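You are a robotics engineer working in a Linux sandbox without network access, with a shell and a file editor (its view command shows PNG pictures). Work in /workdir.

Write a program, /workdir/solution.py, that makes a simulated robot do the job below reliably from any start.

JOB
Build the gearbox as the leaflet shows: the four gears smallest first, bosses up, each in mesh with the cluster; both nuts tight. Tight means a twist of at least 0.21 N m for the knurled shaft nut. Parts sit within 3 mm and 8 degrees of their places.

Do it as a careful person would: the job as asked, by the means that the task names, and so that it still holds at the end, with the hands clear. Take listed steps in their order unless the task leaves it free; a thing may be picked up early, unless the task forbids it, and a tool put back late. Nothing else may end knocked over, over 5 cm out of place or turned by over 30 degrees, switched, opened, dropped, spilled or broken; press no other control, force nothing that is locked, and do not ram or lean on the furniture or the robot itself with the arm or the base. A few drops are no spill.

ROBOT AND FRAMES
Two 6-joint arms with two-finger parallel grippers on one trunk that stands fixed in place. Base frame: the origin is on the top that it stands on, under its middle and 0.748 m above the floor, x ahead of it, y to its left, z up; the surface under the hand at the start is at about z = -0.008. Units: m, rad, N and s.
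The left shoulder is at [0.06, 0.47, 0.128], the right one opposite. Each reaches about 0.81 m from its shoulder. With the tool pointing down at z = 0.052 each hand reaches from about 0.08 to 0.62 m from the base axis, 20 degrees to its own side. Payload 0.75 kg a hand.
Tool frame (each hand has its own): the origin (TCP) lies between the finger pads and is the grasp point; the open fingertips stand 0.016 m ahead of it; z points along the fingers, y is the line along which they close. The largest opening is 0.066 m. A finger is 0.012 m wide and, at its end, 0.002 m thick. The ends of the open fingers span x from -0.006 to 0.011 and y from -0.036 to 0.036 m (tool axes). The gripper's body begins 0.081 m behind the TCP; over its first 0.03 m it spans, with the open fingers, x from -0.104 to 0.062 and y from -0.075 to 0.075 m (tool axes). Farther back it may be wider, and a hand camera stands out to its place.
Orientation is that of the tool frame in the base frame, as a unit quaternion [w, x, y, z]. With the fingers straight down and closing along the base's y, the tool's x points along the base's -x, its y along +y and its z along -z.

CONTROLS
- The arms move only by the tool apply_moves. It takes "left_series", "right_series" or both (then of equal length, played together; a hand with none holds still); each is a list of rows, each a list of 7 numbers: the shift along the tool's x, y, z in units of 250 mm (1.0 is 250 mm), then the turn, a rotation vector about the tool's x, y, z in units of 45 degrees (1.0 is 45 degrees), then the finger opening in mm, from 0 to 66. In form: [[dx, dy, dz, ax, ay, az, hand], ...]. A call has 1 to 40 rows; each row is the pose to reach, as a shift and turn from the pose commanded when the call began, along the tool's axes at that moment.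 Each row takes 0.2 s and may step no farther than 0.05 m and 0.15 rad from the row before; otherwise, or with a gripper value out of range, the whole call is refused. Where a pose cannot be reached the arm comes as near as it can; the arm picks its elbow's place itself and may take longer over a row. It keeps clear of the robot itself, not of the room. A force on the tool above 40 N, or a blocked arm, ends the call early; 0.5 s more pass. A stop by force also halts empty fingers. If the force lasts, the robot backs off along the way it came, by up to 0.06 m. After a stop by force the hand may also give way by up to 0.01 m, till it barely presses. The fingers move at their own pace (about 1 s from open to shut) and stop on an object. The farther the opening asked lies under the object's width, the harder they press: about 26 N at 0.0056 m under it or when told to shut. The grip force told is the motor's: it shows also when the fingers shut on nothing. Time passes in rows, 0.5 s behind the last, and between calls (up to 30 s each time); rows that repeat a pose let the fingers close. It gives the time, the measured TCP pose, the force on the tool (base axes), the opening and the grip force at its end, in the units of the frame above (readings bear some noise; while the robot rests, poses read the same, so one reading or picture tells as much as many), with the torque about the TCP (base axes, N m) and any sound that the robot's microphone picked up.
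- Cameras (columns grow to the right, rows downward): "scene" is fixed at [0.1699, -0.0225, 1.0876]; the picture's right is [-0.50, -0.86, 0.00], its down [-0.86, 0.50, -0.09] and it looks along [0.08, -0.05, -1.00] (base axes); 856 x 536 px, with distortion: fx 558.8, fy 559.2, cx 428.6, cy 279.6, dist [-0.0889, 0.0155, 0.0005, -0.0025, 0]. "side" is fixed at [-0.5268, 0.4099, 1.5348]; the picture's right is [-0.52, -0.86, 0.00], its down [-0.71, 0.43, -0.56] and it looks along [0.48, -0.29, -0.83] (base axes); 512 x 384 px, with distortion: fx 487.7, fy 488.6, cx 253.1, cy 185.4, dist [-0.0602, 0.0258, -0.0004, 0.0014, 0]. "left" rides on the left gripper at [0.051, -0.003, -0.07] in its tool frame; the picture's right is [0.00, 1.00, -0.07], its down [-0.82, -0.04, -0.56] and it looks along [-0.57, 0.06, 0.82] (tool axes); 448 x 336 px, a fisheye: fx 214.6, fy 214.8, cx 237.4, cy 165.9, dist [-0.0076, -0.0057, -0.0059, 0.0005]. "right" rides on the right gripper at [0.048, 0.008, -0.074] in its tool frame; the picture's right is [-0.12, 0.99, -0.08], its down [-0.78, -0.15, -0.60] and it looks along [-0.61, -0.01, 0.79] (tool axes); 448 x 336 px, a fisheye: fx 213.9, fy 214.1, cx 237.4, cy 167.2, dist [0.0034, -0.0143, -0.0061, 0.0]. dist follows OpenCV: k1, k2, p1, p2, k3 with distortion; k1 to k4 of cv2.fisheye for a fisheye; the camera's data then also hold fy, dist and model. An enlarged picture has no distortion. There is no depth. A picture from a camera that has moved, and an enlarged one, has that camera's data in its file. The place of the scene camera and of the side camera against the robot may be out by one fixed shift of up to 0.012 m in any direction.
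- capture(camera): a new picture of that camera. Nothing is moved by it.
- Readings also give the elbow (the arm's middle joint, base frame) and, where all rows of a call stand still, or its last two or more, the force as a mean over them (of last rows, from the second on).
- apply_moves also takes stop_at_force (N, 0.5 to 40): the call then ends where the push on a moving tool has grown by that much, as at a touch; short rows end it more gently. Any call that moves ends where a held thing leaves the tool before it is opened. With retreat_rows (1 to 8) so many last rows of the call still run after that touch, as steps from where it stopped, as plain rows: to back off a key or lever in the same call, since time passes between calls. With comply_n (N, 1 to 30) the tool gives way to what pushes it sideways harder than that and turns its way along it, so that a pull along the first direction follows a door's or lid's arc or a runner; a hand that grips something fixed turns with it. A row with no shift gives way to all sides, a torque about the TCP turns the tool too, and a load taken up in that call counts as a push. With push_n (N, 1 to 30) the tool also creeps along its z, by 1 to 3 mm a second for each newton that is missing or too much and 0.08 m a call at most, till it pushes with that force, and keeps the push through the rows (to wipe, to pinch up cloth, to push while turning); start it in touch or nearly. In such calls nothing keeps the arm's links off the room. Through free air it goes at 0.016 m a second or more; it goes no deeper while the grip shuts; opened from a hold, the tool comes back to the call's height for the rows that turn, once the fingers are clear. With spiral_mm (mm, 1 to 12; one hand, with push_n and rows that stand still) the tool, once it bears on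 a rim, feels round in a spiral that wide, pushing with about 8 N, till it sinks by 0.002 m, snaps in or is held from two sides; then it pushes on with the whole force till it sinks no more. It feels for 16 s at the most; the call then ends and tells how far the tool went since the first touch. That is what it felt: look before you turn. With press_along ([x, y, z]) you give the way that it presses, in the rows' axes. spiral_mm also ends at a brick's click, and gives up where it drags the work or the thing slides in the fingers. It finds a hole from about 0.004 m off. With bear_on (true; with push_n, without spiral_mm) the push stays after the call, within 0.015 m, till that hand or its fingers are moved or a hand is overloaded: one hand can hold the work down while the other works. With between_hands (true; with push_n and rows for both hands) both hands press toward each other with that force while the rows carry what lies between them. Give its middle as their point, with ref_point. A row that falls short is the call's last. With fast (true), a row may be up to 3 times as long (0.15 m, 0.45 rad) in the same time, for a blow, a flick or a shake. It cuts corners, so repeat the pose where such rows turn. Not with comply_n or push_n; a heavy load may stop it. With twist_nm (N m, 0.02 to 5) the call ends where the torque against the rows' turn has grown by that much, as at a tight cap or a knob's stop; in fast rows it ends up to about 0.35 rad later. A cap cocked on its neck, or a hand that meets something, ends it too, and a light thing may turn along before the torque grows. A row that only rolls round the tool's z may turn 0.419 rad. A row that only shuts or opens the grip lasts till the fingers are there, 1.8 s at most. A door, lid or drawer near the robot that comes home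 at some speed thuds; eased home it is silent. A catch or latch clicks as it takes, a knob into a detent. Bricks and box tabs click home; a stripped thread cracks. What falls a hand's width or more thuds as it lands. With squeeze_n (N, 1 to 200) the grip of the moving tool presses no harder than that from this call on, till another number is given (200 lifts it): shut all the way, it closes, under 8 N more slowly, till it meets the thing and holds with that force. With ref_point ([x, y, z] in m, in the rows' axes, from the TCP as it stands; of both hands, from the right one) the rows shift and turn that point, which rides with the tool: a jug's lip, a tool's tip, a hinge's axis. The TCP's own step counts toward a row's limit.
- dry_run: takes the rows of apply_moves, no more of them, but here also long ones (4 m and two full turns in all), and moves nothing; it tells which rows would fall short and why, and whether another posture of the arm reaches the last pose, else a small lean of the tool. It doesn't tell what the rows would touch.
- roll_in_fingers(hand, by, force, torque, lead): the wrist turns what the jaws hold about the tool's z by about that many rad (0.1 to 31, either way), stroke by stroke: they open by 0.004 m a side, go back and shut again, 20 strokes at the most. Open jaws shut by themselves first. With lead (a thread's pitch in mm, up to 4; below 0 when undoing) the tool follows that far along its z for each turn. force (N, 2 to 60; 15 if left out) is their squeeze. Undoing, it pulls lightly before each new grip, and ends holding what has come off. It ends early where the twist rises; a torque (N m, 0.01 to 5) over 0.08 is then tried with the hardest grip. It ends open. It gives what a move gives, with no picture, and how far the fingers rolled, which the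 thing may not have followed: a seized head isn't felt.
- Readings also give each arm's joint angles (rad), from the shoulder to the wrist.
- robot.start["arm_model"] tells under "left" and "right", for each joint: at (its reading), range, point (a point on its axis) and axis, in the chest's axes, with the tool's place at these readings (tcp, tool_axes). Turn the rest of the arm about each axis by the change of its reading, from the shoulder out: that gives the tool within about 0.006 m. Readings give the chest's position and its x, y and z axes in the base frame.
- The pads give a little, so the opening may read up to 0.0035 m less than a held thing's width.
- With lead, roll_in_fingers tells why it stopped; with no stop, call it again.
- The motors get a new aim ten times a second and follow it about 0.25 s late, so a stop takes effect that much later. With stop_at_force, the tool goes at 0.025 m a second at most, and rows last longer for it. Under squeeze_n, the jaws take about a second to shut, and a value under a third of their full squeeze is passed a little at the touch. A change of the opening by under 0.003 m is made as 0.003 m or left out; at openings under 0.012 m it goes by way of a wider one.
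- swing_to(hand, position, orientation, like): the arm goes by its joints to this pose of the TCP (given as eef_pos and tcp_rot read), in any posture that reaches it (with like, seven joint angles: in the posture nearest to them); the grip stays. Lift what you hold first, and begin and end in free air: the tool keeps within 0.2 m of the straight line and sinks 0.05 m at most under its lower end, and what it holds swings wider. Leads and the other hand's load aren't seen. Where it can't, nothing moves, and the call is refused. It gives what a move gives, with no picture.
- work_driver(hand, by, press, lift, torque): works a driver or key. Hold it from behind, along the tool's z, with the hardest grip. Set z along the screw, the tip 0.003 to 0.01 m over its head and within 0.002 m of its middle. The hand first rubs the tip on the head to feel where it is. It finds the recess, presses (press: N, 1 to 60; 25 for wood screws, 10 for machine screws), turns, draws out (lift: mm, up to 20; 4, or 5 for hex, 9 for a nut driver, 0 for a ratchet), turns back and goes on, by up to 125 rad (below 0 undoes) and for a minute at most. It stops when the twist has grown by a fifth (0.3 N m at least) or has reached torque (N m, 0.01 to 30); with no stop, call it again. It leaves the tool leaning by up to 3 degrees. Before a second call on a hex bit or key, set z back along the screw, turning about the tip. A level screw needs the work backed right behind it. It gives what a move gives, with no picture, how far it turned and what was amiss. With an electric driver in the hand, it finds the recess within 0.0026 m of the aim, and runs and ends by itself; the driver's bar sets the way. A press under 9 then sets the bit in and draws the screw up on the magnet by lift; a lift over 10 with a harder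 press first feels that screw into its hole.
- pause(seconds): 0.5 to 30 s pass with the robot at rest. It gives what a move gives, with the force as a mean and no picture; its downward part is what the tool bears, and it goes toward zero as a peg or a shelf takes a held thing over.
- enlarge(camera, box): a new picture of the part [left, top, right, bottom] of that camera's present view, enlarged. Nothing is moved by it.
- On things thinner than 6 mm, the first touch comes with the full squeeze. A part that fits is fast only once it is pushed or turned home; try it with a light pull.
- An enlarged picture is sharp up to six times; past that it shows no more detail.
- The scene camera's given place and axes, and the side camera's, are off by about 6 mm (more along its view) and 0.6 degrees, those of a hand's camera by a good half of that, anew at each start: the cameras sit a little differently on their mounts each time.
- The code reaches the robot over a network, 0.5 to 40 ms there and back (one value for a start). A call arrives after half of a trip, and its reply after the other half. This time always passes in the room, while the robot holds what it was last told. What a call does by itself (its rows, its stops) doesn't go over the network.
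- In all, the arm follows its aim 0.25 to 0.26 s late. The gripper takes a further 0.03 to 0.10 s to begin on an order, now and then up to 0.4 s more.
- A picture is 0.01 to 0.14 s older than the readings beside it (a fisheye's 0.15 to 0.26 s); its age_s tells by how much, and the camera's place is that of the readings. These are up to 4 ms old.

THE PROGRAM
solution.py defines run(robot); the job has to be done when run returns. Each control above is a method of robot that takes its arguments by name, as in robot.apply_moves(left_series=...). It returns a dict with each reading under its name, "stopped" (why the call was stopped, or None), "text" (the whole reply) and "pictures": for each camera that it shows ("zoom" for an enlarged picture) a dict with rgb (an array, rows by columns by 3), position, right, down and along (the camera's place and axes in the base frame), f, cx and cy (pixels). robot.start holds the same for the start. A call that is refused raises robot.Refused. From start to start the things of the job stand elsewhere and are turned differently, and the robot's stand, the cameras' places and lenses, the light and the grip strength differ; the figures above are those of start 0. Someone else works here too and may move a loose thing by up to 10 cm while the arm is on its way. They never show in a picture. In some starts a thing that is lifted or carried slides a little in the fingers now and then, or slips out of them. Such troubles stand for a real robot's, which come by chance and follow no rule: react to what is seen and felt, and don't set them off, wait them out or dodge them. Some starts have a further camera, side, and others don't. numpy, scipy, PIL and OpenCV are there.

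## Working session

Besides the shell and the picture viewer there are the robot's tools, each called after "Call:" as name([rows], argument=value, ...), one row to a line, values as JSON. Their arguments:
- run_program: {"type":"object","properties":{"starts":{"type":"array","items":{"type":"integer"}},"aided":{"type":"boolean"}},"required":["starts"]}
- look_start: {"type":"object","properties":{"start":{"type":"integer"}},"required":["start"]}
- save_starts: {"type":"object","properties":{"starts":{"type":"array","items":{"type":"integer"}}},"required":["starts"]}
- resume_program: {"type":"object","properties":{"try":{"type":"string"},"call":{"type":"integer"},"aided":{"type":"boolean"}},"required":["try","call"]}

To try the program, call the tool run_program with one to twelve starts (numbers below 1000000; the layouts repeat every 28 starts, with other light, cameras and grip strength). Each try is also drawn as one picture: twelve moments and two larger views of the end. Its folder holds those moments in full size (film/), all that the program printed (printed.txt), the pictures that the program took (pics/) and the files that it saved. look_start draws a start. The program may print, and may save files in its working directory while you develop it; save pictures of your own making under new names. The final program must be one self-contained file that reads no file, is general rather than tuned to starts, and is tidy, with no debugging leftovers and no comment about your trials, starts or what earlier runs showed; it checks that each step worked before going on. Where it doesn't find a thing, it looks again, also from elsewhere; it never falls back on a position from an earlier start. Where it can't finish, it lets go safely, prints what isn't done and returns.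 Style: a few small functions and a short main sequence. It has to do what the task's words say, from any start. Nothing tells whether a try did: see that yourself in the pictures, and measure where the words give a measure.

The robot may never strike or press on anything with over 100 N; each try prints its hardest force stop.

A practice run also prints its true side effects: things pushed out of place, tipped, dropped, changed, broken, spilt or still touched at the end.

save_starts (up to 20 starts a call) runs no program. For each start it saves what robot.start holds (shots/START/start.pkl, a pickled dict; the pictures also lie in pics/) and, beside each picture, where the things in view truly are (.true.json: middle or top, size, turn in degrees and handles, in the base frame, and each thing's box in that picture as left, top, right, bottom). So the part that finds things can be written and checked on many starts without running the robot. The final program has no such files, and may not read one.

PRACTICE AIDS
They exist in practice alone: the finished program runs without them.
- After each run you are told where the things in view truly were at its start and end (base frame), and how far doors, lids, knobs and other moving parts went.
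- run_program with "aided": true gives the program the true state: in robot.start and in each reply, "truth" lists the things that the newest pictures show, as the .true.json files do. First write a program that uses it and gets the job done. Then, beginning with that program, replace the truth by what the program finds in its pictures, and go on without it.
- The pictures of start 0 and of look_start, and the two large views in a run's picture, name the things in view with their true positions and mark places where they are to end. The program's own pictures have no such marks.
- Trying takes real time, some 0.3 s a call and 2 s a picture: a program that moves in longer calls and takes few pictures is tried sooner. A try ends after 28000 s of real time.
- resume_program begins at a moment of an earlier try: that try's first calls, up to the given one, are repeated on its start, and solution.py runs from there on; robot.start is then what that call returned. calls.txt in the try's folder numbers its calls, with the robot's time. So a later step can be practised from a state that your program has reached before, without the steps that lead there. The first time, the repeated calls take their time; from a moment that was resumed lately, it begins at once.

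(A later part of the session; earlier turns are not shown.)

```bash
cd /workdir/dev; cat p5_job.py rec.py lib.py util.py build.sh
```

```text
# ---------------------------------------------------------------- looking with the hands

def look_over_plate(kit, arm):
    """Close views of the plate from three sides."""
    middle, views = kit.on_shaft(0, STUD_TOP)[:3, 3], []
    bearing = heading(middle - arm.shoulder)
    for turn, tilt in ((-60, 15), (0, 0), (70, 10)):
        arm.travel(arm.lifted(pointing_down(middle, bearing + turn * DEG, tilt * DEG)))
        views.append(arm.close_up(kit.on_shaft(0, 70)[:3, 3], 0.1))
    return views


def inspect(kit, arm, shape, pose, reach=15 * MM):
    """A close look at something that should stand upright near a pose."""
    view = arm.close_up(apply(pose, UP * shape.height / 2 * kit.unit), shape.radius * kit.unit + reach)
    yaws = [0] if shape.round else np.arange(-20, 21, 2) * DEG
    sighting = Search(view, shape, kit.unit, pose, reach, 0.5 * MM, yaws).best()
    fitted, _ = fit_edges([view], edges_of(shape) * kit.unit, sighting.pose, [MM, MM, 0.1 * MM, 0, 0, 2 * DEG, 0])
    log('  inspect', f'{sighting.score:.2f}', gap(pose, fitted)[:3] * 1e3, shot('inspect', view, apply(fitted, edges_of(shape) * kit.unit)))  #D
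    return Sighting(sighting.score, fitted)


def sense_grip(kit, grip, part):
    """The pose of the held part in the tool frame."""
    arm, shape = grip.arm, part.shape
    if abs(arm.width - shape.width * kit.unit + 1.5 * MM) > 4 * MM:
        raise Setback(f'the {part.name} is not between the fingers')
    meant = inv(grip.tool(kit, shape, frame(turn=UP * grip.yaw))) @ frame(turn=UP * grip.yaw)
    view = arm.close_up(apply(arm.pose @ meant, UP * shape.height * 0.6 * kit.unit), (shape.radius + 8) * kit.unit)
    view.pose = inv(arm.pose) @ view.pose
    pivot = frame(UP * shape.pinch * kit.unit)
    yaws = [0] if shape.round else np.array([-2, 0, 2]) * DEG
    planes = [meant @ pivot @ frame(UP * slide * MM, (0, lean * DEG, 0)) @ inv(pivot)
              for slide in (-6, -3, 0, 3) for lean in np.arange(-12, 13, 1.5 if shape is CLUSTER else 6)]
    sighting = max((Search(view, shape, kit.unit, plane, np.array([9, 3]) * MM, 0.6 * MM, yaws).best()
                    for plane in planes), key=lambda find: find.score)
    edges = edges_of(shape) * kit.unit
    edges = edges[~behind_fingers(view.pose[:3, 3], apply(sighting.pose, edges[:, 0]), arm.width)]
    fitted, _ = fit_edges([view], apply(inv(pivot), edges), sighting.pose @ pivot,
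                          [2 * MM, 1 * MM, 2 * MM, 0.5 * DEG, 3 * DEG, 2 * DEG, 0])
    held = fitted @ inv(pivot)
    log('  held', f'{sighting.score:.2f} w {arm.width * 1e3:.1f}/{shape.width * kit.unit * 1e3:.1f}', untwist(inv(meant) @ held) * [1e3, 1e3, 1e3, 57.3, 57.3, 57.3], shot('held', view, apply(held, edges)))  #D
    if sighting.score < 0.25:
        raise Setback(f'the {part.name} sits askew in the fingers')
    return held @ frame(turn=UP * -untwist(inv(meant) @ held)[5] * shape.round)


def behind_fingers(eye, points, opening):
    """Which points the fingers hide from an eye, all in the tool frame."""
    hidden = np.zeros(len(points), bool)
    for side, depth in product((-1, 1), (0, 3 * MM, 6 * MM)):
        share = (side * (opening / 2 + depth) - eye[1]) / (points[:, 1] - eye[1] + 1e-9)
        x, _, z = (eye + share[:, None] * (points - eye)).T
        back = FINGERTIP + MM - z
        hidden |= (share > 0) & (share < 1.05) & (back > 0) & (abs(x - 2.7 * MM) < 6 * MM + 0.25 * back)
    return hidden


def sense_plate(kit, arm, held_part):
    """The plate's pose as this arm sees it in its present posture and with its present load."""
    view = arm.picture()
    edges = np.concatenate([apply(inv(kit.plate), kit.outline), np.concatenate(STUDS) * kit.unit])
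    points = apply(inv(arm.pose) @ kit.plate, edges[:, 0])
    eye = (inv(arm.pose) @ view.pose)[:3, 3]
    shape, held = held_part
    local_eye, local = apply(inv(held), eye), apply(inv(held), points)
    covered = norm(meet_level(local_eye, local - local_eye, 5 * MM)[:, :2], axis=1) < (shape.radius + 4) * kit.unit
    edges = edges[~covered & ~behind_fingers(eye, points, arm.width)]
    top = frame(UP * STUD_TOP * kit.unit)
    fitted, _ = fit_edges([view], apply(inv(top), edges), kit.plate @ top,
                          [0.4 * MM, 0.4 * MM, 0.4 * MM, 0.1 * DEG, 0.1 * DEG, 0.1 * DEG, 0])
    log('  plate', gap(kit.plate @ top, fitted) * 1e3, shot('plate', view, apply(fitted @ inv(top), edges)))  #D
    return fitted @ inv(top)


# ---------------------------------------------------------------- handling

def pick_up(kit, grip, part):
    arm, shape = grip.arm, part.shape
    arm.opening = WIDE_OPEN
    arm.travel(raised(grip.tool(kit, shape, part.pose), HOVER))
    sighting = inspect(kit, arm, shape, part.pose)
    if sighting.score < 0.4:
        part.decoys, part.pose = part.decoys + (part.pose,), None
        raise Setback(f'the {part.name} is not where it seemed to be')
    part.pose = sighting.pose
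    tool = grip.tool(kit, shape, part.pose)
    arm.opening = shape.width * kit.unit + 14 * MM
    arm.settle(raised(tool, (shape.height - shape.pinch + 9) * kit.unit), across=1.5 * MM, upright=3 * MM)
    arm.settle(tool, across=1.2 * MM, upright=1.5 * MM) if part.pose[2, 3] > kit.bench.z + 0.02 or shape.height > 5 else arm.move(raised(tool, -3 * MM), 0.01, touching=True)
    log('  at grip', gap(arm.pose, tool) * 1e3)  #D
    arm.grip(0)
    part.pose, arm.hanging = None, shape.pinch * kit.unit
    arm.move(raised(arm.pose, HOVER), 0.015)
    return sense_grip(kit, grip, part)


def let_go(arm, rise):
    arm.grip(min(arm.width + 12 * MM, WIDE_OPEN))
    arm.hanging = 0
    arm.move(raised(arm.pose, rise), 0.02)


def set_down(kit, grip, part, spot):
    arm = grip.arm
    tool = grip.tool(kit, part.shape, spot)
    arm.travel(raised(tool, HOVER))
    held = sense_grip(kit, grip, part)
    goal = frame(spot[:3, 3], UP * yaw_of(tool)) @ inv(held)
    arm.settle(raised(goal, 10 * MM), across=2.5 * MM)
    arm.move(raised(goal, -4 * MM), 0.006, touching=True)
    resting = arm.pose @ held
    log('  down', gap(arm.pose, goal) * 1e3)  #D
    let_go(arm, HOVER)
    part.pose = frame([*resting[:2, 3], spot[2, 3]], UP * heading(resting[:3, 0]))


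def sink(arm, held, seat, height, wiggle=0.0, twist=0.0):
    """Lowers the held part along its shaft to a height over its seat; returns the height it has got to."""
    aim = raised(seat, height - 3 * MM)
    path = line(arm.pose, aim @ inv(held), 0.008)
    if wiggle or twist:
        for t in np.linspace(0, 1, 21)[1:]:
            angle = 4 * np.pi * t
            sway = frame(np.array([np.cos(angle), np.sin(angle), 0]) * wiggle * t, UP * twist * np.sin(angle / 2))
            path.append(aim @ sway @ inv(held))
        path.append(aim @ inv(held))
    arm.follow(path, touching=True)
    log('  sink', f'{height * 1e3:.0f} {wiggle * 1e3:.0f}', untwist(inv(seat) @ arm.pose @ held) * 1e3, arm.slack)  #D
    return (inv(seat) @ arm.pose @ held)[2, 3]


def slide_on(kit, grip, part):
    """Threads the held part on to its shaft and takes it down as far as the hand can follow."""
    arm, shape = grip.arm, part.shape
    entry = (STUD_TOP - part.seat) * kit.unit
    tool = grip.tool(kit, shape, kit.on_shaft(part.shaft, STUD_TOP))
    arm.travel(raised(tool, 15 * MM))
    for attempt in range(4):
        held = sense_grip(kit, grip, part)
        plate = sense_plate(kit, arm, (shape, held))
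        seat = frame(apply(plate, np.array([part.shaft, 0, STUD_TOP]) * kit.unit) - UP * entry, UP * yaw_of(tool))
        arm.settle(raised(seat, entry + 4 * MM) @ inv(held), across=0.6 * MM, upright=2 * MM, point=held[:3, 3])
        if shape is NUT:
            return screw_on(kit, arm, held, seat)
        if sink(arm, held, seat, entry - 8 * MM, wiggle=attempt * 1.5 * MM) < entry - 4 * MM:
            break
        arm.move(raised(tool, 15 * MM))
    else:
        raise Setback(f'the {part.name} does not go on to its shaft')
    height, lowest, stalls = entry - 8 * MM, (lowest_hold(part) - part.seat) * kit.unit, 0
    while height > lowest + 3 * MM:
        aim = max(lowest, height - 20 * MM)
        before, height = height, sink(arm, held, seat, aim, min(stalls, 1) * 2 * MM, stalls * 5 * DEG * shape.round)
        stalls = stalls + 1 if height > before - 3 * MM else 0
        if stalls > 4:
            break
    let_go(arm, entry - height + 20 * MM)


def screw_on(kit, arm, held, seat):
    sink(arm, held, seat, 10 * MM)
    for _ in range(5):
        reply = arm.note(arm.robot.roll_in_fingers(hand=arm.side, by=30, force=15, torque=0.3, lead=1.5))
        log('  roll', untwist(inv(seat) @ arm.pose @ held) * 1e3, {k: v for k, v in reply.items() if not k.startswith(('left', 'right_', 'chest', 'text', 'pict', 'truth'))})  #D
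        if reply['stopped']:
            break
    arm.opening, arm.slack = arm.width, np.zeros(6)
    let_go(arm, 40 * MM)


def mount(kit, arms, part):
    for _ in range(5):
        try:
            if part.pose is None:
                for arm in arms:
                    arm.park()
                kit.bench.photograph()
                kit.take_stock()
            if part.pose is None:
                return
            take, deliver, spot = plan(kit, arms, part)
            for arm in arms:
                if arm is not take.arm:
                    arm.park()
            pick_up(kit, take, part)
            if spot is None:
                slide_on(kit, deliver, part)
                inspect(kit, take.arm, part.shape, kit.on_shaft(part.shaft, part.seat), 5 * MM)
                part.pose, part.mounted = kit.on_shaft(part.shaft, part.seat), True
                return
            set_down(kit, deliver, part, spot)
        except Setback as setback:
            log('SETBACK', setback)  #D


def run(robot):
    robot = Rec(robot)  #D
    bench = Bench(robot)
    arms = [Arm(robot, side, bench) for side in ('left', 'right')]
    for arm in arms:
        arm.park()
    bench.photograph()
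    calibrate(bench, arms)
    kit = Kit(bench)
    kit.spot_plate()
    kit.measure_plate(look_over_plate(kit, min(arms, key=lambda arm: norm(arm.shoulder - kit.plate[:3, 3]))))
    kit.take_stock()
    for part in kit.parts:
        checkpoint(part.name, kit, arms)  #D
        mount(kit, arms, part)
    for arm in arms:
        arm.park()

# ---- development recorder ----
import pickle as _pk, time as _tm, os as _os
np.set_printoptions(precision=1, suppress=True, linewidth=200)
_log = open('log.txt', 'w'); _state = {}
def log(*a): print(f"[{_state['rec'].n:3d}]" if _state else '', *a, file=_log, flush=True)
def shot(name, view, edges, size=360):
    """Overlay picture, and the view's pose for offline work."""
    _os.makedirs('ov', exist_ok=True); n = _state['rec'].n
    p = view.project(edges.mean(1)); k = size / max(view.size)
    im = cv2.resize(view.colour, None, fx=k * 2, fy=k * 2, interpolation=cv2.INTER_CUBIC).clip(0, 255).astype(np.uint8)
    for q in np.clip((p + .5) * k * 2 - .5, -99, 9999): cv2.circle(im, tuple((q * 16).astype(int).tolist()), 16, (0, 255, 0), -1, cv2.LINE_AA, 4)
    cv2.imwrite(f'ov/{n:04d}_{name}.jpg', im[..., ::-1])
    with open('views.pkl', 'ab') as f: _pk.dump((n, name, view.pose), f)
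    return ''
def checkpoint(name, kit, arms):
    log('=====', name, _state['rec'].clock)
    plain = lambda o: {k: v for k, v in o.__dict__.items() if isinstance(v, (float, int, bool, str, tuple, type(None))) or isinstance(v, np.ndarray) and v.size < 5e5}
    with open('state.pkl', 'ab') as f: _pk.dump((_state['rec'].n, name, plain(kit), plain(kit.bench), [plain(p) for p in kit.parts], [plain(a) for a in arms]), f)
class Rec:
    def __init__(s, robot):
        s._r, s.start, s.Refused, s.n, s.clock = robot, robot.start, robot.Refused, 0, 0
        s._f = open('calls.pkl', 'wb'); s._dump('start', {}, robot.start, 0); _state['rec'] = s
    def _dump(s, name, kw, r, dt):
        r = dict(r); r['pictures'] = {c: {k: v for k, v in p.items() if k != 'rgb'} for c, p in r.get('pictures', {}).items()}
        _pk.dump((s.n, name, kw, r, dt), s._f); s._f.flush()
    def __getattr__(s, name):
        def call(**kw):
            t = _tm.time(); s.n += 1
            try: r = getattr(s._r, name)(**kw)
            except s.Refused as e:
                s._dump(name, kw, {'refused': str(e)}, 0); log('REFUSED', name, e); raise
            s._dump(name, kw, r, _tm.time() - t); s.last = r; s.clock = r.get('clock', s.clock)
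            odd = {k: v for k, v in r.items() if v is not None and not k.startswith(('left_', 'right_', 'left joints', 'right joints', 'chest', 'text', 'pict', 'truth', 'clock', 'taken')) and 'times' not in k}
            if odd: log('   ..', name, odd)
            return r
        return call
import pickle, sys, time
from util import *
import os
for _f in ('p1_base.py','p2_arm.py','p3_sight.py','p4_plan.py','p5_job.py'):
    if os.path.exists('/workdir/dev/'+_f): exec(compile(open('/workdir/dev/'+_f).read(),_f,'exec'))
np.set_printoptions(precision=2, suppress=True, linewidth=200)
def oldview(d):
    v=View.__new__(View); v.colour=np.exp(d['colour'])-12; v.focal=np.ones(2)*d['focal']; v.centre=d['centre']; v.pose=d['pose']; v.lens=None; return v
def loadv(s):
    V,SP,z=pickle.load(open(f'views_{s}.pkl','rb')); return [(t,oldview(d)) for t,d in V],z
def overlay(v,pts,size=440,margin=12,col=(0,255,0)):
    p=v.project(pts.reshape(-1,3)); c=(p.min(0)+p.max(0))/2; h=min((p.max(0)-p.min(0)).max()/2+margin,max(v.size)*.6); k=size/2/h
    im=cv2.warpAffine(v.colour,np.array([[k,0,size/2-k*c[0]],[0,k,size/2-k*c[1]]]),(size,size),flags=cv2.INTER_CUBIC).clip(0,255).astype(np.uint8)
    for q in ((p-c)*k+size/2): cv2.circle(im,tuple((q*16).astype(int).tolist()),14,col,-1,cv2.LINE_AA,4)
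    return im
SH={'bronze washer':WASHER,'black shim':SHIM,'spacer collar':COLLAR,'knurled shaft nut':NUT,'stepped gear cluster':CLUSTER,'bearing bridge':BRIDGE,'smallest gear':gear(37),'small gear':gear(41),'large gear':gear(45),'largest gear':gear(48)}
def log(*a): print(*a)
def bench_from(d,z=None,tiles=None):
    R=Replay('/workdir/runs/'+d); B=Bench(R); B.z=-.008 if z is None else z; B.photograph(); return R,B
def showmap(B,K=None):
    im=np.clip(np.exp(B.colour)-12,0,255).astype(np.uint8).copy()
    if K is not None:
        for m,c in ((K.to_clutter,(0,255,255)),(K.to_tall,(255,0,255))):
            for q in cv2.findContours(np.uint8(m<=0),cv2.RETR_LIST,cv2.CHAIN_APPROX_NONE)[0]: cv2.polylines(im,[q*K.CELL],True,c)
        for p in K.parts:
            if p.pose is not None:
                q=((meet_level(B.view.pose[:3,3],p.pose[:3,3]+UP*min(p.shape.height,14)*K.unit-B.view.pose[:3,3],B.z)[:2]-B.LOW)*1e3).astype(int)[::-1].tolist()
                cv2.circle(im,q,int(p.shape.radius+6),(0,255,0),2); cv2.putText(im,p.name,(q[0]+20,q[1]-15),0,.6,(255,255,0),2)
    return im
import numpy as np, json, glob, pickle, cv2
from PIL import Image
from mont import mont
def load(f):
    p=json.load(open(f.replace('.png','.json')))
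    for k in ('position','right','down','along','dist'):
        if k in p: p[k]=np.array(p[k],float)
    p['rgb']=np.array(Image.open(f).convert('RGB'))
    return p
def proj(p,P):
    d=np.asarray(P,float)-p['position']
    X,Y,Z=d@p['right'],d@p['down'],d@p['along']
    if p.get('model')=='fisheye':
        r=np.hypot(X,Y)+1e-12; th=np.arctan2(r,Z); k=p['dist']; t2=th*th
        td=th*(1+k[0]*t2+k[1]*t2**2+k[2]*t2**3+k[3]*t2**4)
        x,y=X/r*td,Y/r*td
    else:
        x,y=X/Z,Y/Z
        if 'dist' in p:
            k1,k2,p1,p2,k3=p['dist']; r2=x*x+y*y; s=1+k1*r2+k2*r2*r2
            x,y=x*s+2*p1*x*y+p2*(r2+2*x*x), y*s+p1*(r2+2*y*y)+2*p2*x*y
    return np.stack([p['f']*x+p['cx'],p.get('fy',p['f'])*y+p['cy']],-1)
def truth(i):
    T={}
    for f in glob.glob(f'/workdir/shots/{i%28}/pics/*.true.json'):
        for t in json.load(open(f))['things']: T[(t['name'],tuple(t['centre']))]=t
    return list(T.values())
def ortho(p,x0,x1,y0,y1,z,res):
    xs=np.arange(x1,x0,-res); ys=np.arange(y1,y0,-res)
    X,Y=np.meshgrid(xs,ys,indexing='ij')
    uv=proj(p,np.stack([X,Y,np.full_like(X,z)],-1)).astype(np.float32)
    return cv2.remap(p['rgb'],uv[...,0],uv[...,1],cv2.INTER_LINEAR)
def calls(d):
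    L=[]
    with open(d+'/calls.pkl','rb') as f:
        while True:
            try: L.append(pickle.load(f))
            except Exception: break
    F=sorted([f for f in glob.glob(d+'/pics/*.png') if not f.split('/')[-1].startswith('000_')],key=lambda f:int(f.split('/')[-1].split('_')[0]))
    P=[c for c in L if c[1] in('capture','enlarge') and 'refused' not in c[3]]
    if len(F)!=len(P): print('pics',len(F),len(P))
    for c,f in zip(P[::-1],F[::-1]) if len(F)>len(P) else zip(P,F): c[3]['file']=f
    return L
class Replay:
    """Hands out recorded replies in order (skipping to the next call of the asked kind)."""
    class Refused(Exception): pass
    def __init__(s,d):
        s.L=calls(d); s.i=0; s.start=s.L[0][3]
        for c,p in s.start['pictures'].items():
            p['rgb']=np.array(Image.open(f'{d}/pics/000_{c}.png').convert('RGB'))
    def get(s,i):
        r=s.L[i][3]
        if 'file' in r:
            r=dict(r); r['pictures']={c:dict(p,rgb=np.array(Image.open(r['file']).convert('RGB'))) for c,p in r['pictures'].items()}
        return r
    def __getattr__(s,name):
        def call(**kw):
            s.i+=1
            while s.L[s.i][1]!=name: s.i+=1
            return s.get(s.i)
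        return call
#!/bin/bash
# build.sh [final]
cd /workdir/dev
if [ "$1" = final ]; then cat p1_base.py p2_arm.py p3_sight.py p4_plan.py p5_job.py | grep -v '#D$' > ../solution.py
else cat p1_base.py p2_arm.py p3_sight.py p4_plan.py p5_job.py $1 rec.py > ../solution.py; fi
python -m py_compile ../solution.py && wc -l ../solution.py
```

```bash
cd /workdir/runs/011_start0; ls; cat log.txt | cut -c1-330
```

```text
calls.pkl
calls.txt
film
film.png
log.txt
ov
pics
printed.txt
solution.py
state.pkl
views.pkl
[ 55] calibration [1.1 1.6 1.6 1.9 1.2 0.7 1.8 0.9 1.4 0.9 1.3 2.3 1.2 2.1] [569, 480, 409, 577, 566, 453, 544, 479, 404, 355, 409, 617, 437, 449] -0.006216614591882312
[ 55] calibration [1.1 1.4 1.4 1.9 1.5 1.1 1.6 1.  1.7 2.  1.6 1.7 1.  2.5] [581, 494, 421, 568, 596, 428, 613, 497, 352, 355, 413, 620, 425, 451] -0.005926161260501876
[ 55] calibration [1.1 1.4 1.3 1.8 1.4 0.8 1.6 1.1 1.5 1.8 1.7 1.7 0.9 2.6] [582, 495, 421, 570, 596, 444, 616, 490, 355, 362, 410, 623, 429, 453] -0.005921845471904948
[ 55] plate 0.5553438 [ 300.5 -116.6   -5.9] 93.46384738776206 0.000997170396468517
[ 61] thickness 0.9962797 0.5763921
[ 61] plate [ 299.4 -116.1   -5.8] [ 0.1  0.8 -0.2 -0.   0.  -1.1] 1.003387080777681
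[ 61] spot bridge 0.83 [406.   -9.   -5.9]
[ 61] spot largest gear 0.80 [ 150.  -161.    -5.9]
[ 61] spot large gear 0.69 [ 425.  -306.    -5.9]
[ 61] spot gear cluster 0.75 [185.  178.   -5.9]
[ 61] spot small gear 0.75 [ 400.  -455.    -5.9]
[ 61] spot smallest gear 0.80 [351.  214.   -5.9]
[ 61] spot black shim 0.99 [267. 178.  29.]
[ 61] spot bronze washer 1.14 [265. 226.  29.]
[ 61] spot first nut 0.85 [321.   32.   -5.9]
[ 61] spot second nut 0.77 [424.   78.   -5.9]
[ 61] spot spacer collar 0.86 [ 297.  -458.    -5.9]
[ 61] ===== bronze washer 155.2
[ 61] plan bronze washer 18 (9 9) left [ 20.  -94.9 -66.9] None
[ 66]   inspect 0.81 [ 0.2  0.6 -0. ] 
[ 70]    settle 4 [-0.7  0.1 -0.5] [-0.  -0.4  0.2]
[ 72]    settle 2 [0.9 0.1 1.4] [-0.1 -0.1 -0.2]
[ 72]   at grip [ 0.8  0.1  1.4 -1.1 -2.3 -3.2]
[ 75]   held 0.68 w 26.6/27.9 [ 2.2  0.7  0.2  0.3 -0.1 -0. ] 
[ 77]   held 0.57 w 26.6/27.9 [-1.9  0.5  2.1  0.3 -3.4  0.2] 
[ 78]   plate [-0.4  0.4  1.3 -2.1  1.8 -2.1] 
[ 90]    settle 11 [ 0.6  1.4 -2.8] [-0.7 -0.3 -0.1]
[ 91]   sink 108 0 [  1.    1.3 104.3   5.1   1.5   1.3] [-0.1 -0.4  3.3  1.9 -3.9 -1.3]
[ 92]   sink 88 0 [  1.7   1.5  95.7   6.1 -20.1  -1.3] [ 0.3 -0.1  2.5  3.2 -1.8 -0.2]
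[ 93]   sink 76 0 [  3.4   1.1  89.9   5.3 -28.4   0.2] [ 0.6  2.   5.1  3.2 -5.4  0.7]
[ 94]   sink 70 0 [  4.8   1.   73.2   5.  -24.6   0.9] [ 0.6  1.2  2.9  3.2  3.2 -0.2]
[ 95]   sink 53 0 [  4.8   1.1  57.5   6.5 -22.2   0.5] [ 0.4  1.1  3.9  3.8  0.3 -1.7]
[ 96]   sink 37 0 [  4.8   1.3  41.1   6.  -25.6  -1.6] [ 0.3  1.4  2.1  3.3  4.3 -0.6]
[ 97]   sink 28 0 [  4.6   1.1  30.7   5.9 -24.6   2.3] [ 0.4  1.3  1.6  3.9  5.4 -1.8]
[100]   inspect 0.55 [ 1.9 -1.6  0. ] 
[100] ===== spacer collar 222.6
[100] plan spacer collar 9 (4 5) right [10.   2.9 53.3] None
[103]   inspect 0.70 [-0.6 -0.4 -0.1] 
[104]    settle 1 [ 0.7 -0.1  0.3] [-0.1  0.1 -0.1]
[105]    settle 1 [-0.8 -0.5  1.4] [-0.   0.  -0.1]
[105]   at grip [-0.8 -0.5  1.4 -0.6  0.2 -2.5]
[108]   held 0.56 w 25.6/26.9 [-0.6  0.5  2.  -0.3  0.1 -0. ] 
[110]   held 0.53 w 25.6/26.9 [-0.7  0.6  2.1  0.2  0.3 -0.2] 
[111]   plate [ 0.2 -0.1 -0.5  1.4 -0.2 -1. ] 
[112]    settle 1 [ 0.3 -0.1  0.7] [ 0.3 -0.   0.2]
[113]   sink 108 0 [ -0.9   0.  104.8   2.2   2.1   2.7] [-0.1  1.1  0.7 -0.3 -1.9  1.1]
[114]   sink 88 0 [-0.7  0.7 86.   3.2 -5.9  0.4] [ 0.6  1.5  0.1 -2.5  0.6  1.7]
[115]   sink 66 0 [-0.4  0.7 64.6  2.2 -8.3 -0.2] [ 0.3  1.5 -0.1 -2.   1.6  1. ]
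[116]   sink 45 0 [-0.3  0.8 42.5  2.3 -5.9  0. ] [-0.4  1.4  0.1 -2.1  1.1  1.2]
[117]   sink 23 0 [-0.2  0.9 22.1  3.9 -5.7  4.1] [-0.7  1.6  0.6 -3.5 -0.9  4.2]
[120]   inspect 0.38 [-0.2  0.9 -0. ] 
[120] ===== gear cluster 257.1
[120] plan gear cluster 21 (10 10) left [ 30.  -66.8 -66.9] None
[124]   inspect 0.65 [ 0.9  1.3 -0.2] 
[127]    settle 3 [0.6 0.6 0.6] [-0.2 -0.3 -0.1]
[128]    settle 1 [-0.4  0.5 -1.5] [-0.   0.2 -0.1]
[128]   at grip [-0.3  0.5 -1.5 -0.6  2.9 -2.5]
[131]   held 0.73 w 17.0/17.5 [ 1.4  0.3 -2.6 -0.1 -0.1 -0.5] 
[133]   held 0.65 w 17.0/17.5 [ 0.5  0.3 -1.8 -0.1 -0.4 -0.4] 
[134]   plate [-0.7 -0.7  1.  -0.1  2.6 -0.8] 
[146]    settle 11 [ 0.3 -0.5  3.3] [-0.1 -0.2  0.4]
[147]   sink 105 0 [  3.7  -0.3 110.2  -1.1 -19.7  -2.6] [-0.4 -0.7  3.5 -2.1 -0.7  2.3]
[149]   held 0.63 w 17.0/17.5 [-0.9  0.3 -1.3 -0.1  0.2  0.1] 
[150]   plate [-1.1 -0.   0.1 -0.1  2.7 -1.2] 
[162]    settle 11 [ 0.  -0.9 -1.5] [-0.2  0.1  0.1]
[163]   sink 105 2 [ 1.2  0.1 98.4  3.7  2.7  1.4] [-0.9 -1.   1.5  2.5 -0.3 -2.1]
[164]   sink 85 0 [  5.5   0.3  94.7   1.8 -34.    1.2] [-1.2 -0.1  2.3  2.2  3.8 -1.8]
[165]   sink 75 0 [  2.    1.   74.2   2.3 -10.2  -2.3] [-0.6  1.2  1.   1.1  2.   0.7]
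[166]   sink 54 0 [ 2.4  1.1 53.1  2.3 -7.6 -2.5] [0.6 0.9 2.  1.  0.2 2.8]
[167]   sink 33 0 [  2.1   1.5  32.5   2.1 -10.1   1.9] [1.5 1.2 0.9 1.9 2.1 0.6]
[168]   sink 13 0 [ 1.7  1.6 11.6  3.4 -8.8  1.5] [ 1.4  1.2  0.7  2.7  1.9 -0.4]
[169]   sink 0 0 [ 1.3  1.5  0.6  2.4 -2.7  3.1] [ 1.4  1.1  2.6  2.7 -4.2 -2.3]
[172]   inspect 0.28 [ 1.2 -0.4 -0. ] 
[172] ===== smallest gear 329.6
[172] plan smallest gear 35 (2 0) left [  0.  -41.3 -78.8] [153.  -2.]
[174]   inspect 0.72 [ 1.1  0.4 -0.1] 
[175]    settle 1 [-0.8  0.7  1.3] [ 0.   0.1 -0. ]
[176]    settle 1 [ 0.9  0.8 -0.2] [ 0.2 -0.2  0. ]
[176]   at grip [ 0.8  0.7 -0.2  4.1 -3.   0.5]
[179]   held 0.52 w 37.1/37.1 [ 0.6  0.5  0.6 -0.1 -1.1 -2. ] 
[181]   held 0.45 w 37.1/37.1 [ 0.5  0.6  0.7  0.5 -0.5 -1. ] 
[183]    settle 2 [-1.  -0.8  1.7] [-0.1 -0.1  0.1]
[184]   down [-0.7  0.7  0.  11.4  0.8 -1.6]
[186] plan smallest gear 8 (3 5) right [10.  78.7 53.3] None
[190]   inspect 0.88 [-1.5  1.2  0.1] 
[191]    settle 1 [ 0.9 -1.   0.6] [-0.1  0.  -0.1]
[192]    settle 1 [-0.3 -0.5 -0.2] [-0.1  0.   0.1]
[192]   at grip [-0.3 -0.5 -0.2 -2.3  0.7  1. ]
[195]   held 0.47 w 37.1/37.1 [-0.7  0.5  2.   0.2 -0.9 -2.2] 
[197]   held 0.44 w 37.1/37.1 [-0.   0.4 -2.1 -0.3 -6.5  2.3] 
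[198]   plate [ 0.3  0.  -0.4  1.4 -0.4 -1.8] 
[202]    settle 4 [-0.   0.3 -0.4] [0.1 0.  0.2]
[203]   sink 94 0 [ 0.3  1.8 91.6  6.5 -1.6  1.5] [-0.7  1.1  1.3 -1.7 -1.4 -0.1]
[204]   sink 74 0 [-0.  -0.5 72.  -0.2 -1.4 -2. ] [-0.6  1.1  1.2 -0.9 -1.8  0.6]
[205]   sink 52 0 [-0.8  0.9 50.4  3.3  0.2 -2.1] [-0.3  1.3  0.9 -2.1 -2.5 -0.8]
[206]   sink 30 0 [-0.9  1.  27.4  3.3  2.6 -2.3] [-0.7  1.1  0.8 -2.4 -1.9 -1.7]
[207]   sink 7 0 [-0.5  1.1  6.   1.1  6.6 -0.3] [-1.7  1.   2.2 -1.4 -6.2 -1.8]
[208]   sink 1 0 [-0.6  0.9  3.7  1.   1.5 -2.6] [-1.6  1.6  2.2 -1.3 -8.3 -2.7]
[211]   inspect 0.41 [0.9 1.8 0. ] 
[211] ===== small gear 394.6
[211] plan small gear 2 (1 0) right [ 0.   2.5 53.3] None
[213]   inspect 0.67 [-0.6 -0.1 -0.1] 
[214]    settle 1 [ 0.6 -0.7 -1.6] [ 0.3 -0.2  0. ]
[215]    settle 1 [ 0.3  0.1 -0.3] [-0.  -0.1 -0. ]
[215]   at grip [ 0.2  0.1 -0.3 -0.7 -1.2 -0.2]
[218]   held 0.48 w 37.1/37.1 [ 1.5  0.5  1.  -0.1 -1.2  0.8] 
[220]   held 0.43 w 37.1/37.1 [ 1.2  0.5  1.3 -0.1 -0.8 -0.2] 
[221]   plate [ 0.2 -0.1 -0.8  0.7 -0.5  0.2] 
[232]    settle 11 [-0.1  0.3  0.9] [ 0.4 -0.2 -0. ]
[233]   sink 76 0 [  3.2  -0.9  79.5  -0.7 -14.2  -1.1] [-0.   0.1  3.8  1.  -3.9  0.4]
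[234]   sink 56 0 [  3.4  -0.6  59.2  -1.3 -11.9  -2.2] [ 1.1  1.2  3.9  1.5 -4.6 -0.1]
[235]   sink 39 0 [  4.8   0.9  51.3   1.7 -26.4  -0.9] [ 0.6  2.3  5.3  0.3 -8.3 -1.7]
[236]   sink 31 0 [  4.9   0.9  51.2   3.9 -39.8  -2.9] [ -0.2   3.5   5.6  -2.5 -10.9  -1.7]
[237]   sink 31 2 [  7.6   0.9  49.9   5.4 -44.2 -16.4] [ 1.3  2.4  6.4 -2.5 -8.3 -6.5]
[238]   sink 30 2 [  6.5   0.8  29.9   0.8 -17.2  -2.5] [ 0.5  0.1  3.9 -1.1  1.1 -2.5]
[239]   sink 10 0 [  6.3   0.8  12.7   1.5 -23.4   3.6] [-0.7  1.3  3.4 -1.7  0.7  0.2]
[240]   sink 0 0 [  6.6   0.8   6.8   5.  -28.3  -3.3] [-0.7  1.9  3.7 -3.3 -1.5  1. ]
[241]   sink 0 0 [  6.6   0.8   6.8   5.  -28.3  -3.3] [ 0.1  1.9  3.7 -3.3 -1.5  1. ]
[242]   sink 0 2 [  6.4   0.6   5.8   3.4 -22.1  -4.1] [ 1.2  1.   4.4 -1.7 -3.4 -1.8]
[243]   sink 0 2 [ 10.4   0.6   6.    3.4 -33.2 -13. ] [ 1.1  0.7  5.5 -2.3  0.  -5.4]
[244]   sink 0 2 [ 10.7   0.6   5.9   0.5 -36.2  -6.2] [ 0.6  0.7  5.2 -1.3  1.5 -3.8]
[245]   sink 0 2 [  8.2   0.4   5.7   6.8 -22.6 -29. ] [  1.9   0.6   5.6  -4.1  -4.  -10.2]
[248]   inspect 0.43 [ 1.1  2.1 -0. ] 
[248] ===== large gear 464.4
[248] plan large gear 2 (2 0) right [ 0.  24.2 53.3] None
[250]   inspect 0.63 [ 0.2  0.4 -0.1] 
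[251]    settle 1 [0.  1.4 0.1] [ 0.4 -0.2 -0.2]
[258]    settle 7 [-1.  -0.1 -0.8] [0.3 0.2 0.2]
[258]   at grip [-0.9 -0.2 -0.8  4.4  2.6  3.3]
[261]   held 0.47 w 37.4/37.1 [-0.5  0.3 -1.4 -0.4 -0.4  3.2] 
[262]    .. apply_moves {'stopped': 'stopped in row 8 (right hand): the held thing left the tool; the commanded pose is now the measured one', 'heard': 'thud', 'stopped in row 8 (right hand)': 'the held thing left the tool; the commanded pose is now the measured one'}
[262] SETBACK the right arm stopped: stopped in row 8 (right hand): the held thing left the tool; the commanded pose is now the measured one
[272] spot large gear 0.71 [ 423.  -308.    -5.9]
[272] plan large gear 2 (2 0) right [ 0.  24.1 53.3] None
[274]   inspect 0.60 [-0.1  0.6 -0.1] 
[275]    settle 1 [-0.  -1.4  0.5] [ 0.1 -0.1 -0.4]
[278]    settle 3 [0.7 0.  1.1] [-0.  -0.2  0.6]
[278]   at grip [ 0.6  0.   1.1 -0.8 -2.9  9.6]
[281]   held 0.48 w 37.1/37.1 [ 2.1  0.6 -0.4 -0.1 -2.6 -0.6] 
[283]   held 0.47 w 37.1/37.1 [ 4.2  1.  -3.2  0.1 -5.   0.2] 
[284]   plate [ 0.1 -0.1 -0.5  0.4 -0.3 -0.3] 
[285]    settle 1 [0.  0.3 1.9] [-0.2  0.3 -0.1]
[286]   sink 58 0 [-1.2 -0.2 57.8 -1.7  6.5  1.3] [-1.2  1.1  2.4  1.7 -7.4 -0.5]
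[287]   sink 38 0 [-0.7 -0.3 39.6 -2.1  9.  -2.6] [ -1.1   1.    3.8   1.7 -11.1  -1.4]
[288]   sink 20 0 [ 1.9  1.2 23.1  2.7 -7.9 -3.8] [-1.4  1.4  3.3 -0.3 -5.9 -2.7]
[289]   sink 3 0 [ 1.7  1.3  5.8  5.8 -5.8 -1.2] [-1.   1.4  3.1 -3.4 -5.8 -0.6]
[290]   sink 0 0 [ 2.   1.3  2.5  5.9 -5.   0.7] [-1.   1.3  3.3 -3.4 -6.1  1.2]
[293]   inspect 0.51 [1.  2.1 0. ] 
[293] ===== largest gear 517.5
[293] plan largest gear 2 (2 0) right [ 0.  73.8 53.3] None
[295]   inspect 0.83 [-0.7  1.8  0. ] 
[297]    settle 2 [0.4 1.3 1.7] [ 0.3  0.  -0.1]
[298]    settle 1 [ 0.1 -0.2 -0.9] [ 0.2  0.  -0.1]
[298]   at grip [ 0.1 -0.2 -0.9  3.7  0.8 -1.2]
[301]   held 0.51 w 37.4/37.1 [-0.3  0.5  0.5  0.2 -0.3 -1.8] 
[303]   held 0.49 w 37.4/37.1 [-0.6  0.6  0.7  0.1 -0.3 -2.4] 
[304]   plate [-0.3  0.1  0.   0.6  0.7  0.5] 
[305]    settle 1 [ 0.3 -0.3 -0.1] [0.2 0.  0.1]
[306]   sink 40 0 [ 0.4  1.  37.2  5.5 -1.   7.5] [-0.4  1.   1.3 -1.2 -1.1  2.7]
[307]   sink 20 0 [-0.4  0.1 16.2  0.8 -2.3 -0. ] [ 0.   1.2  0.  -1.3  1.3  1.2]
[308]   sink 0 0 [  1.3   0.2   5.2   0.9 -12.   -2.9] [ 0.2  1.9  2.6 -1.4 -5.5  0. ]
[309]   sink 0 0 [  1.6   0.2   4.5   0.9 -14.8  -1.8] [ 0.2  1.9  2.2 -1.4 -3.3 -1.6]
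[310]   sink 0 2 [  1.8   0.3   4.2   1.  -16.3  -4.6] [ 0.9  1.3  2.  -1.1 -2.  -2.8]
[311]   sink 0 2 [  3.2   0.5   4.1   0.5 -19.9 -12.7] [ 0.7  1.2  2.4 -0.5 -0.7 -6.4]
[312]   sink 0 2 [  4.8   0.2   4.2   2.8 -25.3 -10.5] [ 1.4  1.1  2.7 -1.2  1.2 -4.4]
[313]   sink 0 2 [ 13.3   0.2   4.6   1.3 -50.8 -21.8] [ 1.   0.6  4.8 -0.7  9.5 -9.6]
[316]   inspect 0.48 [1.8 0.  0. ] 
[316] ===== black shim 561.0
[316] plan black shim 26 (1 0) left [  0.  -54.6 -78.8] [153.  -2.]
[319]   inspect 0.77 [ 0.8 -0.3 -0.1] 
[321]    settle 2 [-1.2 -0.6  0.8] [-0.  -0.1  0.1]
[323]    settle 2 [ 0.8 -0.4  0.3] [-0.3 -0.2  0.2]
[323]   at grip [ 0.8 -0.3  0.3 -4.9 -3.2  2.9]
[326]   held 0.74 w 34.6/35.9 [ 1.1  0.5  0.5 -0.1 -0.3  0. ] 
[328]   held 0.70 w 34.6/35.9 [ 1.9  0.8 -0.5 -0.6 -0.9  0.3] 
[329]    settle 1 [1.1 1.1 0.8] [ 0.1 -0.2 -0.1]
[330]   down [ 0.7  0.2  0.2 -2.6  1.1  5.1]
[332] plan black shim 0 (0 0) right [ 0.  78.8 53.3] None
[335]   inspect 0.70 [-1.1  2.3 -0.1] 
[342]    settle 7 [-0.3  0.1  0.8] [ 0.2 -0.1  0.1]
[343]   at grip [ -1.5  -1.3  -3.9 -12.8   6.3  -0.6]
[345]    .. apply_moves {'stopped': 'stopped in row 3 (right hand): the held thing left the tool; the commanded pose is now the measured one', 'stopped in row 3 (right hand)': 'the held thing left the tool; the commanded pose is now the measured one'}
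[345] SETBACK the right arm stopped: stopped in row 3 (right hand): the held thing left the tool; the commanded pose is now the measured one
[355] spot black shim 0.78 [ 317.  -161.    -5.9]
[355] plan black shim 27 (27 0) right [  0.  140.3  53.3] None
[357]    .. apply_moves {'stopped': 'stopped in row 4 (right hand): the force on the tool passed its limit at 49 N (the readings are from after the stop); the commanded pose is now the measured one', 'stops so far': '1, the hardest at 49 N', 'stopped in row 4 (right hand)': 'the force on the tool passed its limit at 49 N (the re
[357] SETBACK the right arm stopped: stopped in row 4 (right hand): the force on the tool passed its limit at 49 N (the readings are from after the stop); the commanded pose is now the measured one
[357] plan black shim 27 (27 0) right [  0.  140.3  53.3] None
[358]    .. apply_moves {'stopped': 'stopped in row 12 (right hand): the force on the tool passed its limit at 48 N (the readings are from after the stop); the commanded pose is now the measured one', 'stops so far': '2, the hardest at 49 N', 'stopped in row 12 (right hand)': 'the force on the tool passed its limit at 48 N (the 
[358] SETBACK the right arm stopped: stopped in row 12 (right hand): the force on the tool passed its limit at 48 N (the readings are from after the stop); the commanded pose is now the measured one
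[358] plan black shim 27 (27 0) right [  0.  140.3  53.3] None
[359]    .. apply_moves {'stopped': 'stopped in row 12 (right hand): the force on the tool passed its limit at 60 N (the readings are from after the stop); the commanded pose is now the measured one', 'stops so far': '3, the hardest at 60 N', 'stopped in row 12 (right hand)': 'the force on the tool passed its limit at 60 N (the 
[359] SETBACK the right arm stopped: stopped in row 12 (right hand): the force on the tool passed its limit at 60 N (the readings are from after the stop); the commanded pose is now the measured one
[359] ===== bridge 647.0
[359] plan bridge 10 (5 5) right [10.  89.9 93.6] None
[360]    .. apply_moves {'stops so far': '3, the hardest at 60 N'}
[361]   inspect 0.76 [-0.4  1.  -0.1] 
[362]    .. apply_moves {'stops so far': '3, the hardest at 60 N'}
[363]    .. apply_moves {'stops so far': '3, the hardest at 60 N'}
[364]    .. apply_moves {'stops so far': '3, the hardest at 60 N'}
[365]    .. apply_moves {'stops so far': '3, the hardest at 60 N'}
[366]    .. apply_moves {'stops so far': '3, the hardest at 60 N'}
[367]    .. apply_moves {'stops so far': '3, the hardest at 60 N'}
[367]    settle 6 [ 0.1 -0.3 -0.2] [-0.1  0.4  0.1]
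[368]    .. apply_moves {'stops so far': '3, the hardest at 60 N'}
[369]    .. apply_moves {'stops so far': '3, the hardest at 60 N'}
[369]    settle 2 [ 1.  -0.6 -0.5] [-0.2 -0.2 -0.2]
[369]   at grip [ 1.  -0.5 -0.5 -4.2 -2.7 -3.6]
[370]    .. apply_moves {'stops so far': '3, the hardest at 60 N'}
[371]    .. apply_moves {'stops so far': '3, the hardest at 60 N'}
[372]   held 0.59 w 31.0/31.9 [ 0.8  0.4 -2.1 -0.4  0.  -0. ] 
[373]    .. apply_moves {'stops so far': '3, the hardest at 60 N'}
[374]   held 0.59 w 31.0/31.9 [ 1.   0.3 -2.1 -0.3  0.3 -0.2] 
[375]   plate [ 0.1  0.   0.   0.  -0.4  0.1] 
[376]    .. apply_moves {'stops so far': '3, the hardest at 60 N'}
[377]    .. apply_moves {'stops so far': '3, the hardest at 60 N'}
[378]    .. apply_moves {'stops so far': '3, the hardest at 60 N'}
[379]    .. apply_moves {'stops so far': '3, the hardest at 60 N'}
[380]    .. apply_moves {'stops so far': '3, the hardest at 60 N'}
[380]    settle 5 [-0.  -0.5  1.4] [0.1 0.1 0.1]
[381]    .. apply_moves {'stops so far': '3, the hardest at 60 N'}
[381]   sink 19 0 [ 2.5 -0.9 20.3 -5.9 -4.3 -1. ] [-2.2  1.   3.3  2.1 -3.6 -3.4]
[382]    .. apply_moves {'stops so far': '3, the hardest at 60 N'}
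[382]   sink 0 0 [  2.8  -1.2   8.3  -9.9 -11.3  -5.7] [-1.9  1.8  4.4  2.  -7.7 -5.6]
[383]    .. apply_moves {'stops so far': '3, the hardest at 60 N'}
[383]   sink 0 0 [  2.7  -1.1   8.3  -9.1 -13.3  -5.7] [-1.6  1.9  4.2  1.1 -7.1 -4.8]
[384]    .. apply_moves {'stops so far': '3, the hardest at 60 N'}
[384]   sink 0 2 [  2.9  -1.1   8.1  -5.  -18.   -2.6] [-0.1  1.2  4.1 -2.4 -6.2 -1.2]
[385]    .. apply_moves {'stops so far': '3, the hardest at 60 N'}
[385]   sink 0 2 [  2.9  -1.1   8.   -3.8 -12.7  -1.5] [-0.5  1.   4.9 -2.5 -8.7 -2. ]
[386]    .. apply_moves {'stops so far': '3, the hardest at 60 N'}
[386]   sink 0 2 [  2.9  -1.2   7.9 -11.2 -18.1  -3.4] [-0.9  1.4  3.4 -1.7 -3.6 -2.8]
[387]    .. apply_moves {'stops so far': '3, the hardest at 60 N'}
[387]   sink 0 2 [  2.9  -1.1   7.8  -8.4 -14.7  -0.6] [-0.9  1.2  4.1 -1.7 -6.  -2. ]
[388]    .. apply_moves {'stops so far': '3, the hardest at 60 N'}
[389]    .. apply_moves {'stops so far': '3, the hardest at 60 N'}
[390]   inspect 0.31 [ 0.4  2.2 -0. ] 
[390] ===== first nut 700.2
[390] plan first nut 4 (4 0) right [ 0.  62.5 53.3] None
[391]    .. apply_moves {'stops so far': '3, the hardest at 60 N'}
[392]   inspect 0.69 [-0.6  1.5 -0.1] 
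[393]    .. apply_moves {'stops so far': '3, the hardest at 60 N'}
[393]    settle 1 [ 1.  -0.4 -1. ] [ 0.2 -0.2 -0.1]
[394]    .. apply_moves {'stops so far': '3, the hardest at 60 N'}
[394]    settle 1 [-0.3  0.7 -0.8] [-0.2 -0.1 -0.2]
[394]   at grip [-0.4  0.7 -0.8 -3.7 -1.  -3.1]
[395]    .. apply_moves {'stops so far': '3, the hardest at 60 N'}
[396]    .. apply_moves {'stops so far': '3, the hardest at 60 N'}
[397]   held 0.62 w 25.0/27.5 [ 2.   0.5  0.2  0.  -0.1  0. ] 
[398]    .. apply_moves {'stops so far': '3, the hardest at 60 N'}
[399]   held 0.55 w 25.0/27.5 [ 2.   0.4  0.3 -0.2 -0.3  0. ] 
[400]   plate [ 0.6 -0.2 -0.8  0.6 -1.5 -1.2] 
[401]    .. apply_moves {'stops so far': '3, the hardest at 60 N'}
[402]    .. apply_moves {'stops so far': '3, the hardest at 60 N'}
[403]    .. apply_moves {'stops so far': '3, the hardest at 60 N'}
[404]    .. apply_moves {'stops so far': '3, the hardest at 60 N'}
[404]    settle 4 [0.1 0.  0.3] [ 0.1 -0.  -0.1]
[405]    .. apply_moves {'stops so far': '3, the hardest at 60 N'}
[405]   sink 10 0 [ 0.1  1.3 10.5  2.1 -4.   2.7] [-0.4  1.4  1.8 -1.  -3.4  1.5]
[406]    .. roll_in_fingers {'stops so far': '3, the hardest at 60 N', 'fingers rolled': 3.264, 'strokes': 4}
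[406]   roll [   -0.5     0.1    -3.4   -52.1    37.2 -3023.7] {'stopped': None, 'clock': 793.0, 'stops so far': '3, the hardest at 60 N', 'fingers rolled': 3.264, 'strokes': 4}
[407]    .. roll_in_fingers {'stopped': 'the grip shut on nothing', 'stops so far': '3, the hardest at 60 N', 'fingers rolled': 0.017, 'strokes': 1}
[407]   roll [    0.6     1.    -10.    -47.4    66.1 -2513. ] {'stopped': 'the grip shut on nothing', 'clock': 847.9, 'stops so far': '3, the hardest at 60 N', 'fingers rolled': 0.017, 'strokes': 1}
[408]    .. apply_moves {'stops so far': '3, the hardest at 60 N'}
[409]    .. apply_moves {'stops so far': '3, the hardest at 60 N'}
[410]   inspect 0.28 [1.4 0.1 0. ] 
[410] ===== second nut 850.8
[410] plan second nut 28 (3 0) left [  0.  -62.1 -77.2] [153.  61.]
[411]    .. apply_moves {'stops so far': '3, the hardest at 60 N'}
[412]    .. apply_moves {'stops so far': '3, the hardest at 60 N'}
[413]   inspect 0.66 [ 1.6  0.1 -0. ] 
[414]    .. apply_moves {'stops so far': '3, the hardest at 60 N'}
[415]    .. apply_moves {'stops so far': '3, the hardest at 60 N'}
[416]    .. apply_moves {'stops so far': '3, the hardest at 60 N'}
[417]    .. apply_moves {'stops so far': '3, the hardest at 60 N'}
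[418]    .. apply_moves {'stops so far': '3, the hardest at 60 N'}
[418]    settle 5 [-0.2 -1.2  0.2] [-0.1 -0.3 -0.1]
[419]    .. apply_moves {'stops so far': '3, the hardest at 60 N'}
[420]    .. apply_moves {'stops so far': '3, the hardest at 60 N'}
[421]    .. apply_moves {'stops so far': '3, the hardest at 60 N'}
[422]    .. apply_moves {'stops so far': '3, the hardest at 60 N'}
[422]    settle 4 [ 0.9 -0.3  0.7] [-0.2 -0.2  0.2]
[422]   at grip [ 0.9 -0.2  0.7 -2.8 -3.1  4.2]
[423]    .. apply_moves {'stops so far': '3, the hardest at 60 N'}
[424]    .. apply_moves {'stops so far': '3, the hardest at 60 N'}
[425]   held 0.54 w 26.6/27.5 [ 0.5  0.5  1.4  0.1 -0.3  0. ] 
[426]    .. apply_moves {'stops so far': '3, the hardest at 60 N'}
[427]   held 0.60 w 25.0/27.5 [ 2.3  0.4  1.3 -0.   1.6  0. ] 
[428]    .. apply_moves {'stops so far': '3, the hardest at 60 N'}
[428]    settle 1 [-0.3  1.4  0.6] [-0.2  0.1  0.1]
[429]    .. apply_moves {'stops so far': '3, the hardest at 60 N'}
[429]   down [-0.1  0.5 -0.2  2.9 -1.2  1.9]
[430]    .. apply_moves {'stops so far': '3, the hardest at 60 N'}
[431]    .. apply_moves {'stops so far': '3, the hardest at 60 N'}
[431] plan second nut 0 (0 0) right [ 0.  80.  58.2] None
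[432]    .. apply_moves {'stops so far': '3, the hardest at 60 N'}
[433]    .. apply_moves {'stops so far': '3, the hardest at 60 N'}
[434]   inspect 0.72 [-1.6  0.6 -0.1] 
[435]    .. apply_moves {'stops so far': '3, the hardest at 60 N'}
[436]    .. apply_moves {'stops so far': '3, the hardest at 60 N'}
[437]    .. apply_moves {'stops so far': '3, the hardest at 60 N'}
[438]    .. apply_moves {'stops so far': '3, the hardest at 60 N'}
[439]    .. apply_moves {'stops so far': '3, the hardest at 60 N'}
[439]    settle 5 [-0.7  1.3  0.1] [ 0.5 -0.3  0.2]
[440]    .. apply_moves {'stops so far': '3, the hardest at 60 N'}
[441]    .. apply_moves {'stops so far': '3, the hardest at 60 N'}
[442]    .. apply_moves {'stops so far': '3, the hardest at 60 N'}
[443]    .. apply_moves {'stops so far': '3, the hardest at 60 N'}
[444]    .. apply_moves {'stops so far': '3, the hardest at 60 N'}
[444]    settle 5 [-0.7 -0.1 -0.6] [0.3 0.  0.3]
[444]   at grip [-0.7 -0.2 -0.6  5.   0.2  4.9]
[445]    .. apply_moves {'stops so far': '3, the hardest at 60 N'}
[446]    .. apply_moves {'stops so far': '3, the hardest at 60 N'}
[447]   held 0.74 w 26.9/27.5 [ 0.   0.5  0.1 -0.1 -0.5  0.1] 
[448]    .. apply_moves {'stops so far': '3, the hardest at 60 N'}
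[449]   held 0.59 w 26.6/27.5 [ 0.1  0.5 -0.2 -0.1 -1.   0.1] 
[450]   plate [ 0.2  0.3 -0.5 -0.1 -1.7  0.7] 
[451]    .. apply_moves {'stops so far': '3, the hardest at 60 N'}
[452]    .. apply_moves {'stops so far': '3, the hardest at 60 N'}
[453]    .. apply_moves {'stops so far': '3, the hardest at 60 N'}
[454]    .. apply_moves {'stops so far': '3, the hardest at 60 N'}
[455]    .. apply_moves {'stops so far': '3, the hardest at 60 N'}
[455]    settle 5 [ 0.1 -0.5  0.7] [ 0.2 -0.2 -0.1]
[456]    .. apply_moves {'stops so far': '3, the hardest at 60 N'}
[456]   sink 10 0 [-0.2  0.4  9.7  1.1  2.4 -2.8] [ 0.8  1.   2.4 -1.5 -5.6 -0.2]
[457]    .. roll_in_fingers {'stops so far': '3, the hardest at 60 N', 'fingers rolled': 5.393, 'strokes': 7}
[457]   roll [    0.1    -1.1    13.8   -55.      9.8 -2630.4] {'stopped': None, 'clock': 993.1, 'stops so far': '3, the hardest at 60 N', 'fingers rolled': 5.393, 'strokes': 7}
[458]    .. roll_in_fingers {'stopped': 'the arm has no room for the strokes', 'stops so far': '3, the hardest at 60 N', 'fingers rolled': 0.593, 'strokes': 3}
[458]   roll [    0.9    -0.7    13.9   -57.8    15.2 -3083.7] {'stopped': 'the arm has no room for the strokes', 'clock': 1022.1, 'stops so far': '3, the hardest at 60 N', 'fingers rolled': 0.593, 'strokes': 3}
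[459]    .. apply_moves {'stops so far': '3, the hardest at 60 N'}
[460]    .. apply_moves {'stops so far': '3, the hardest at 60 N'}
[461]   inspect 0.40 [-1.3 -2.6  0. ] 
[462]    .. apply_moves {'stops so far': '3, the hardest at 60 N'}
```

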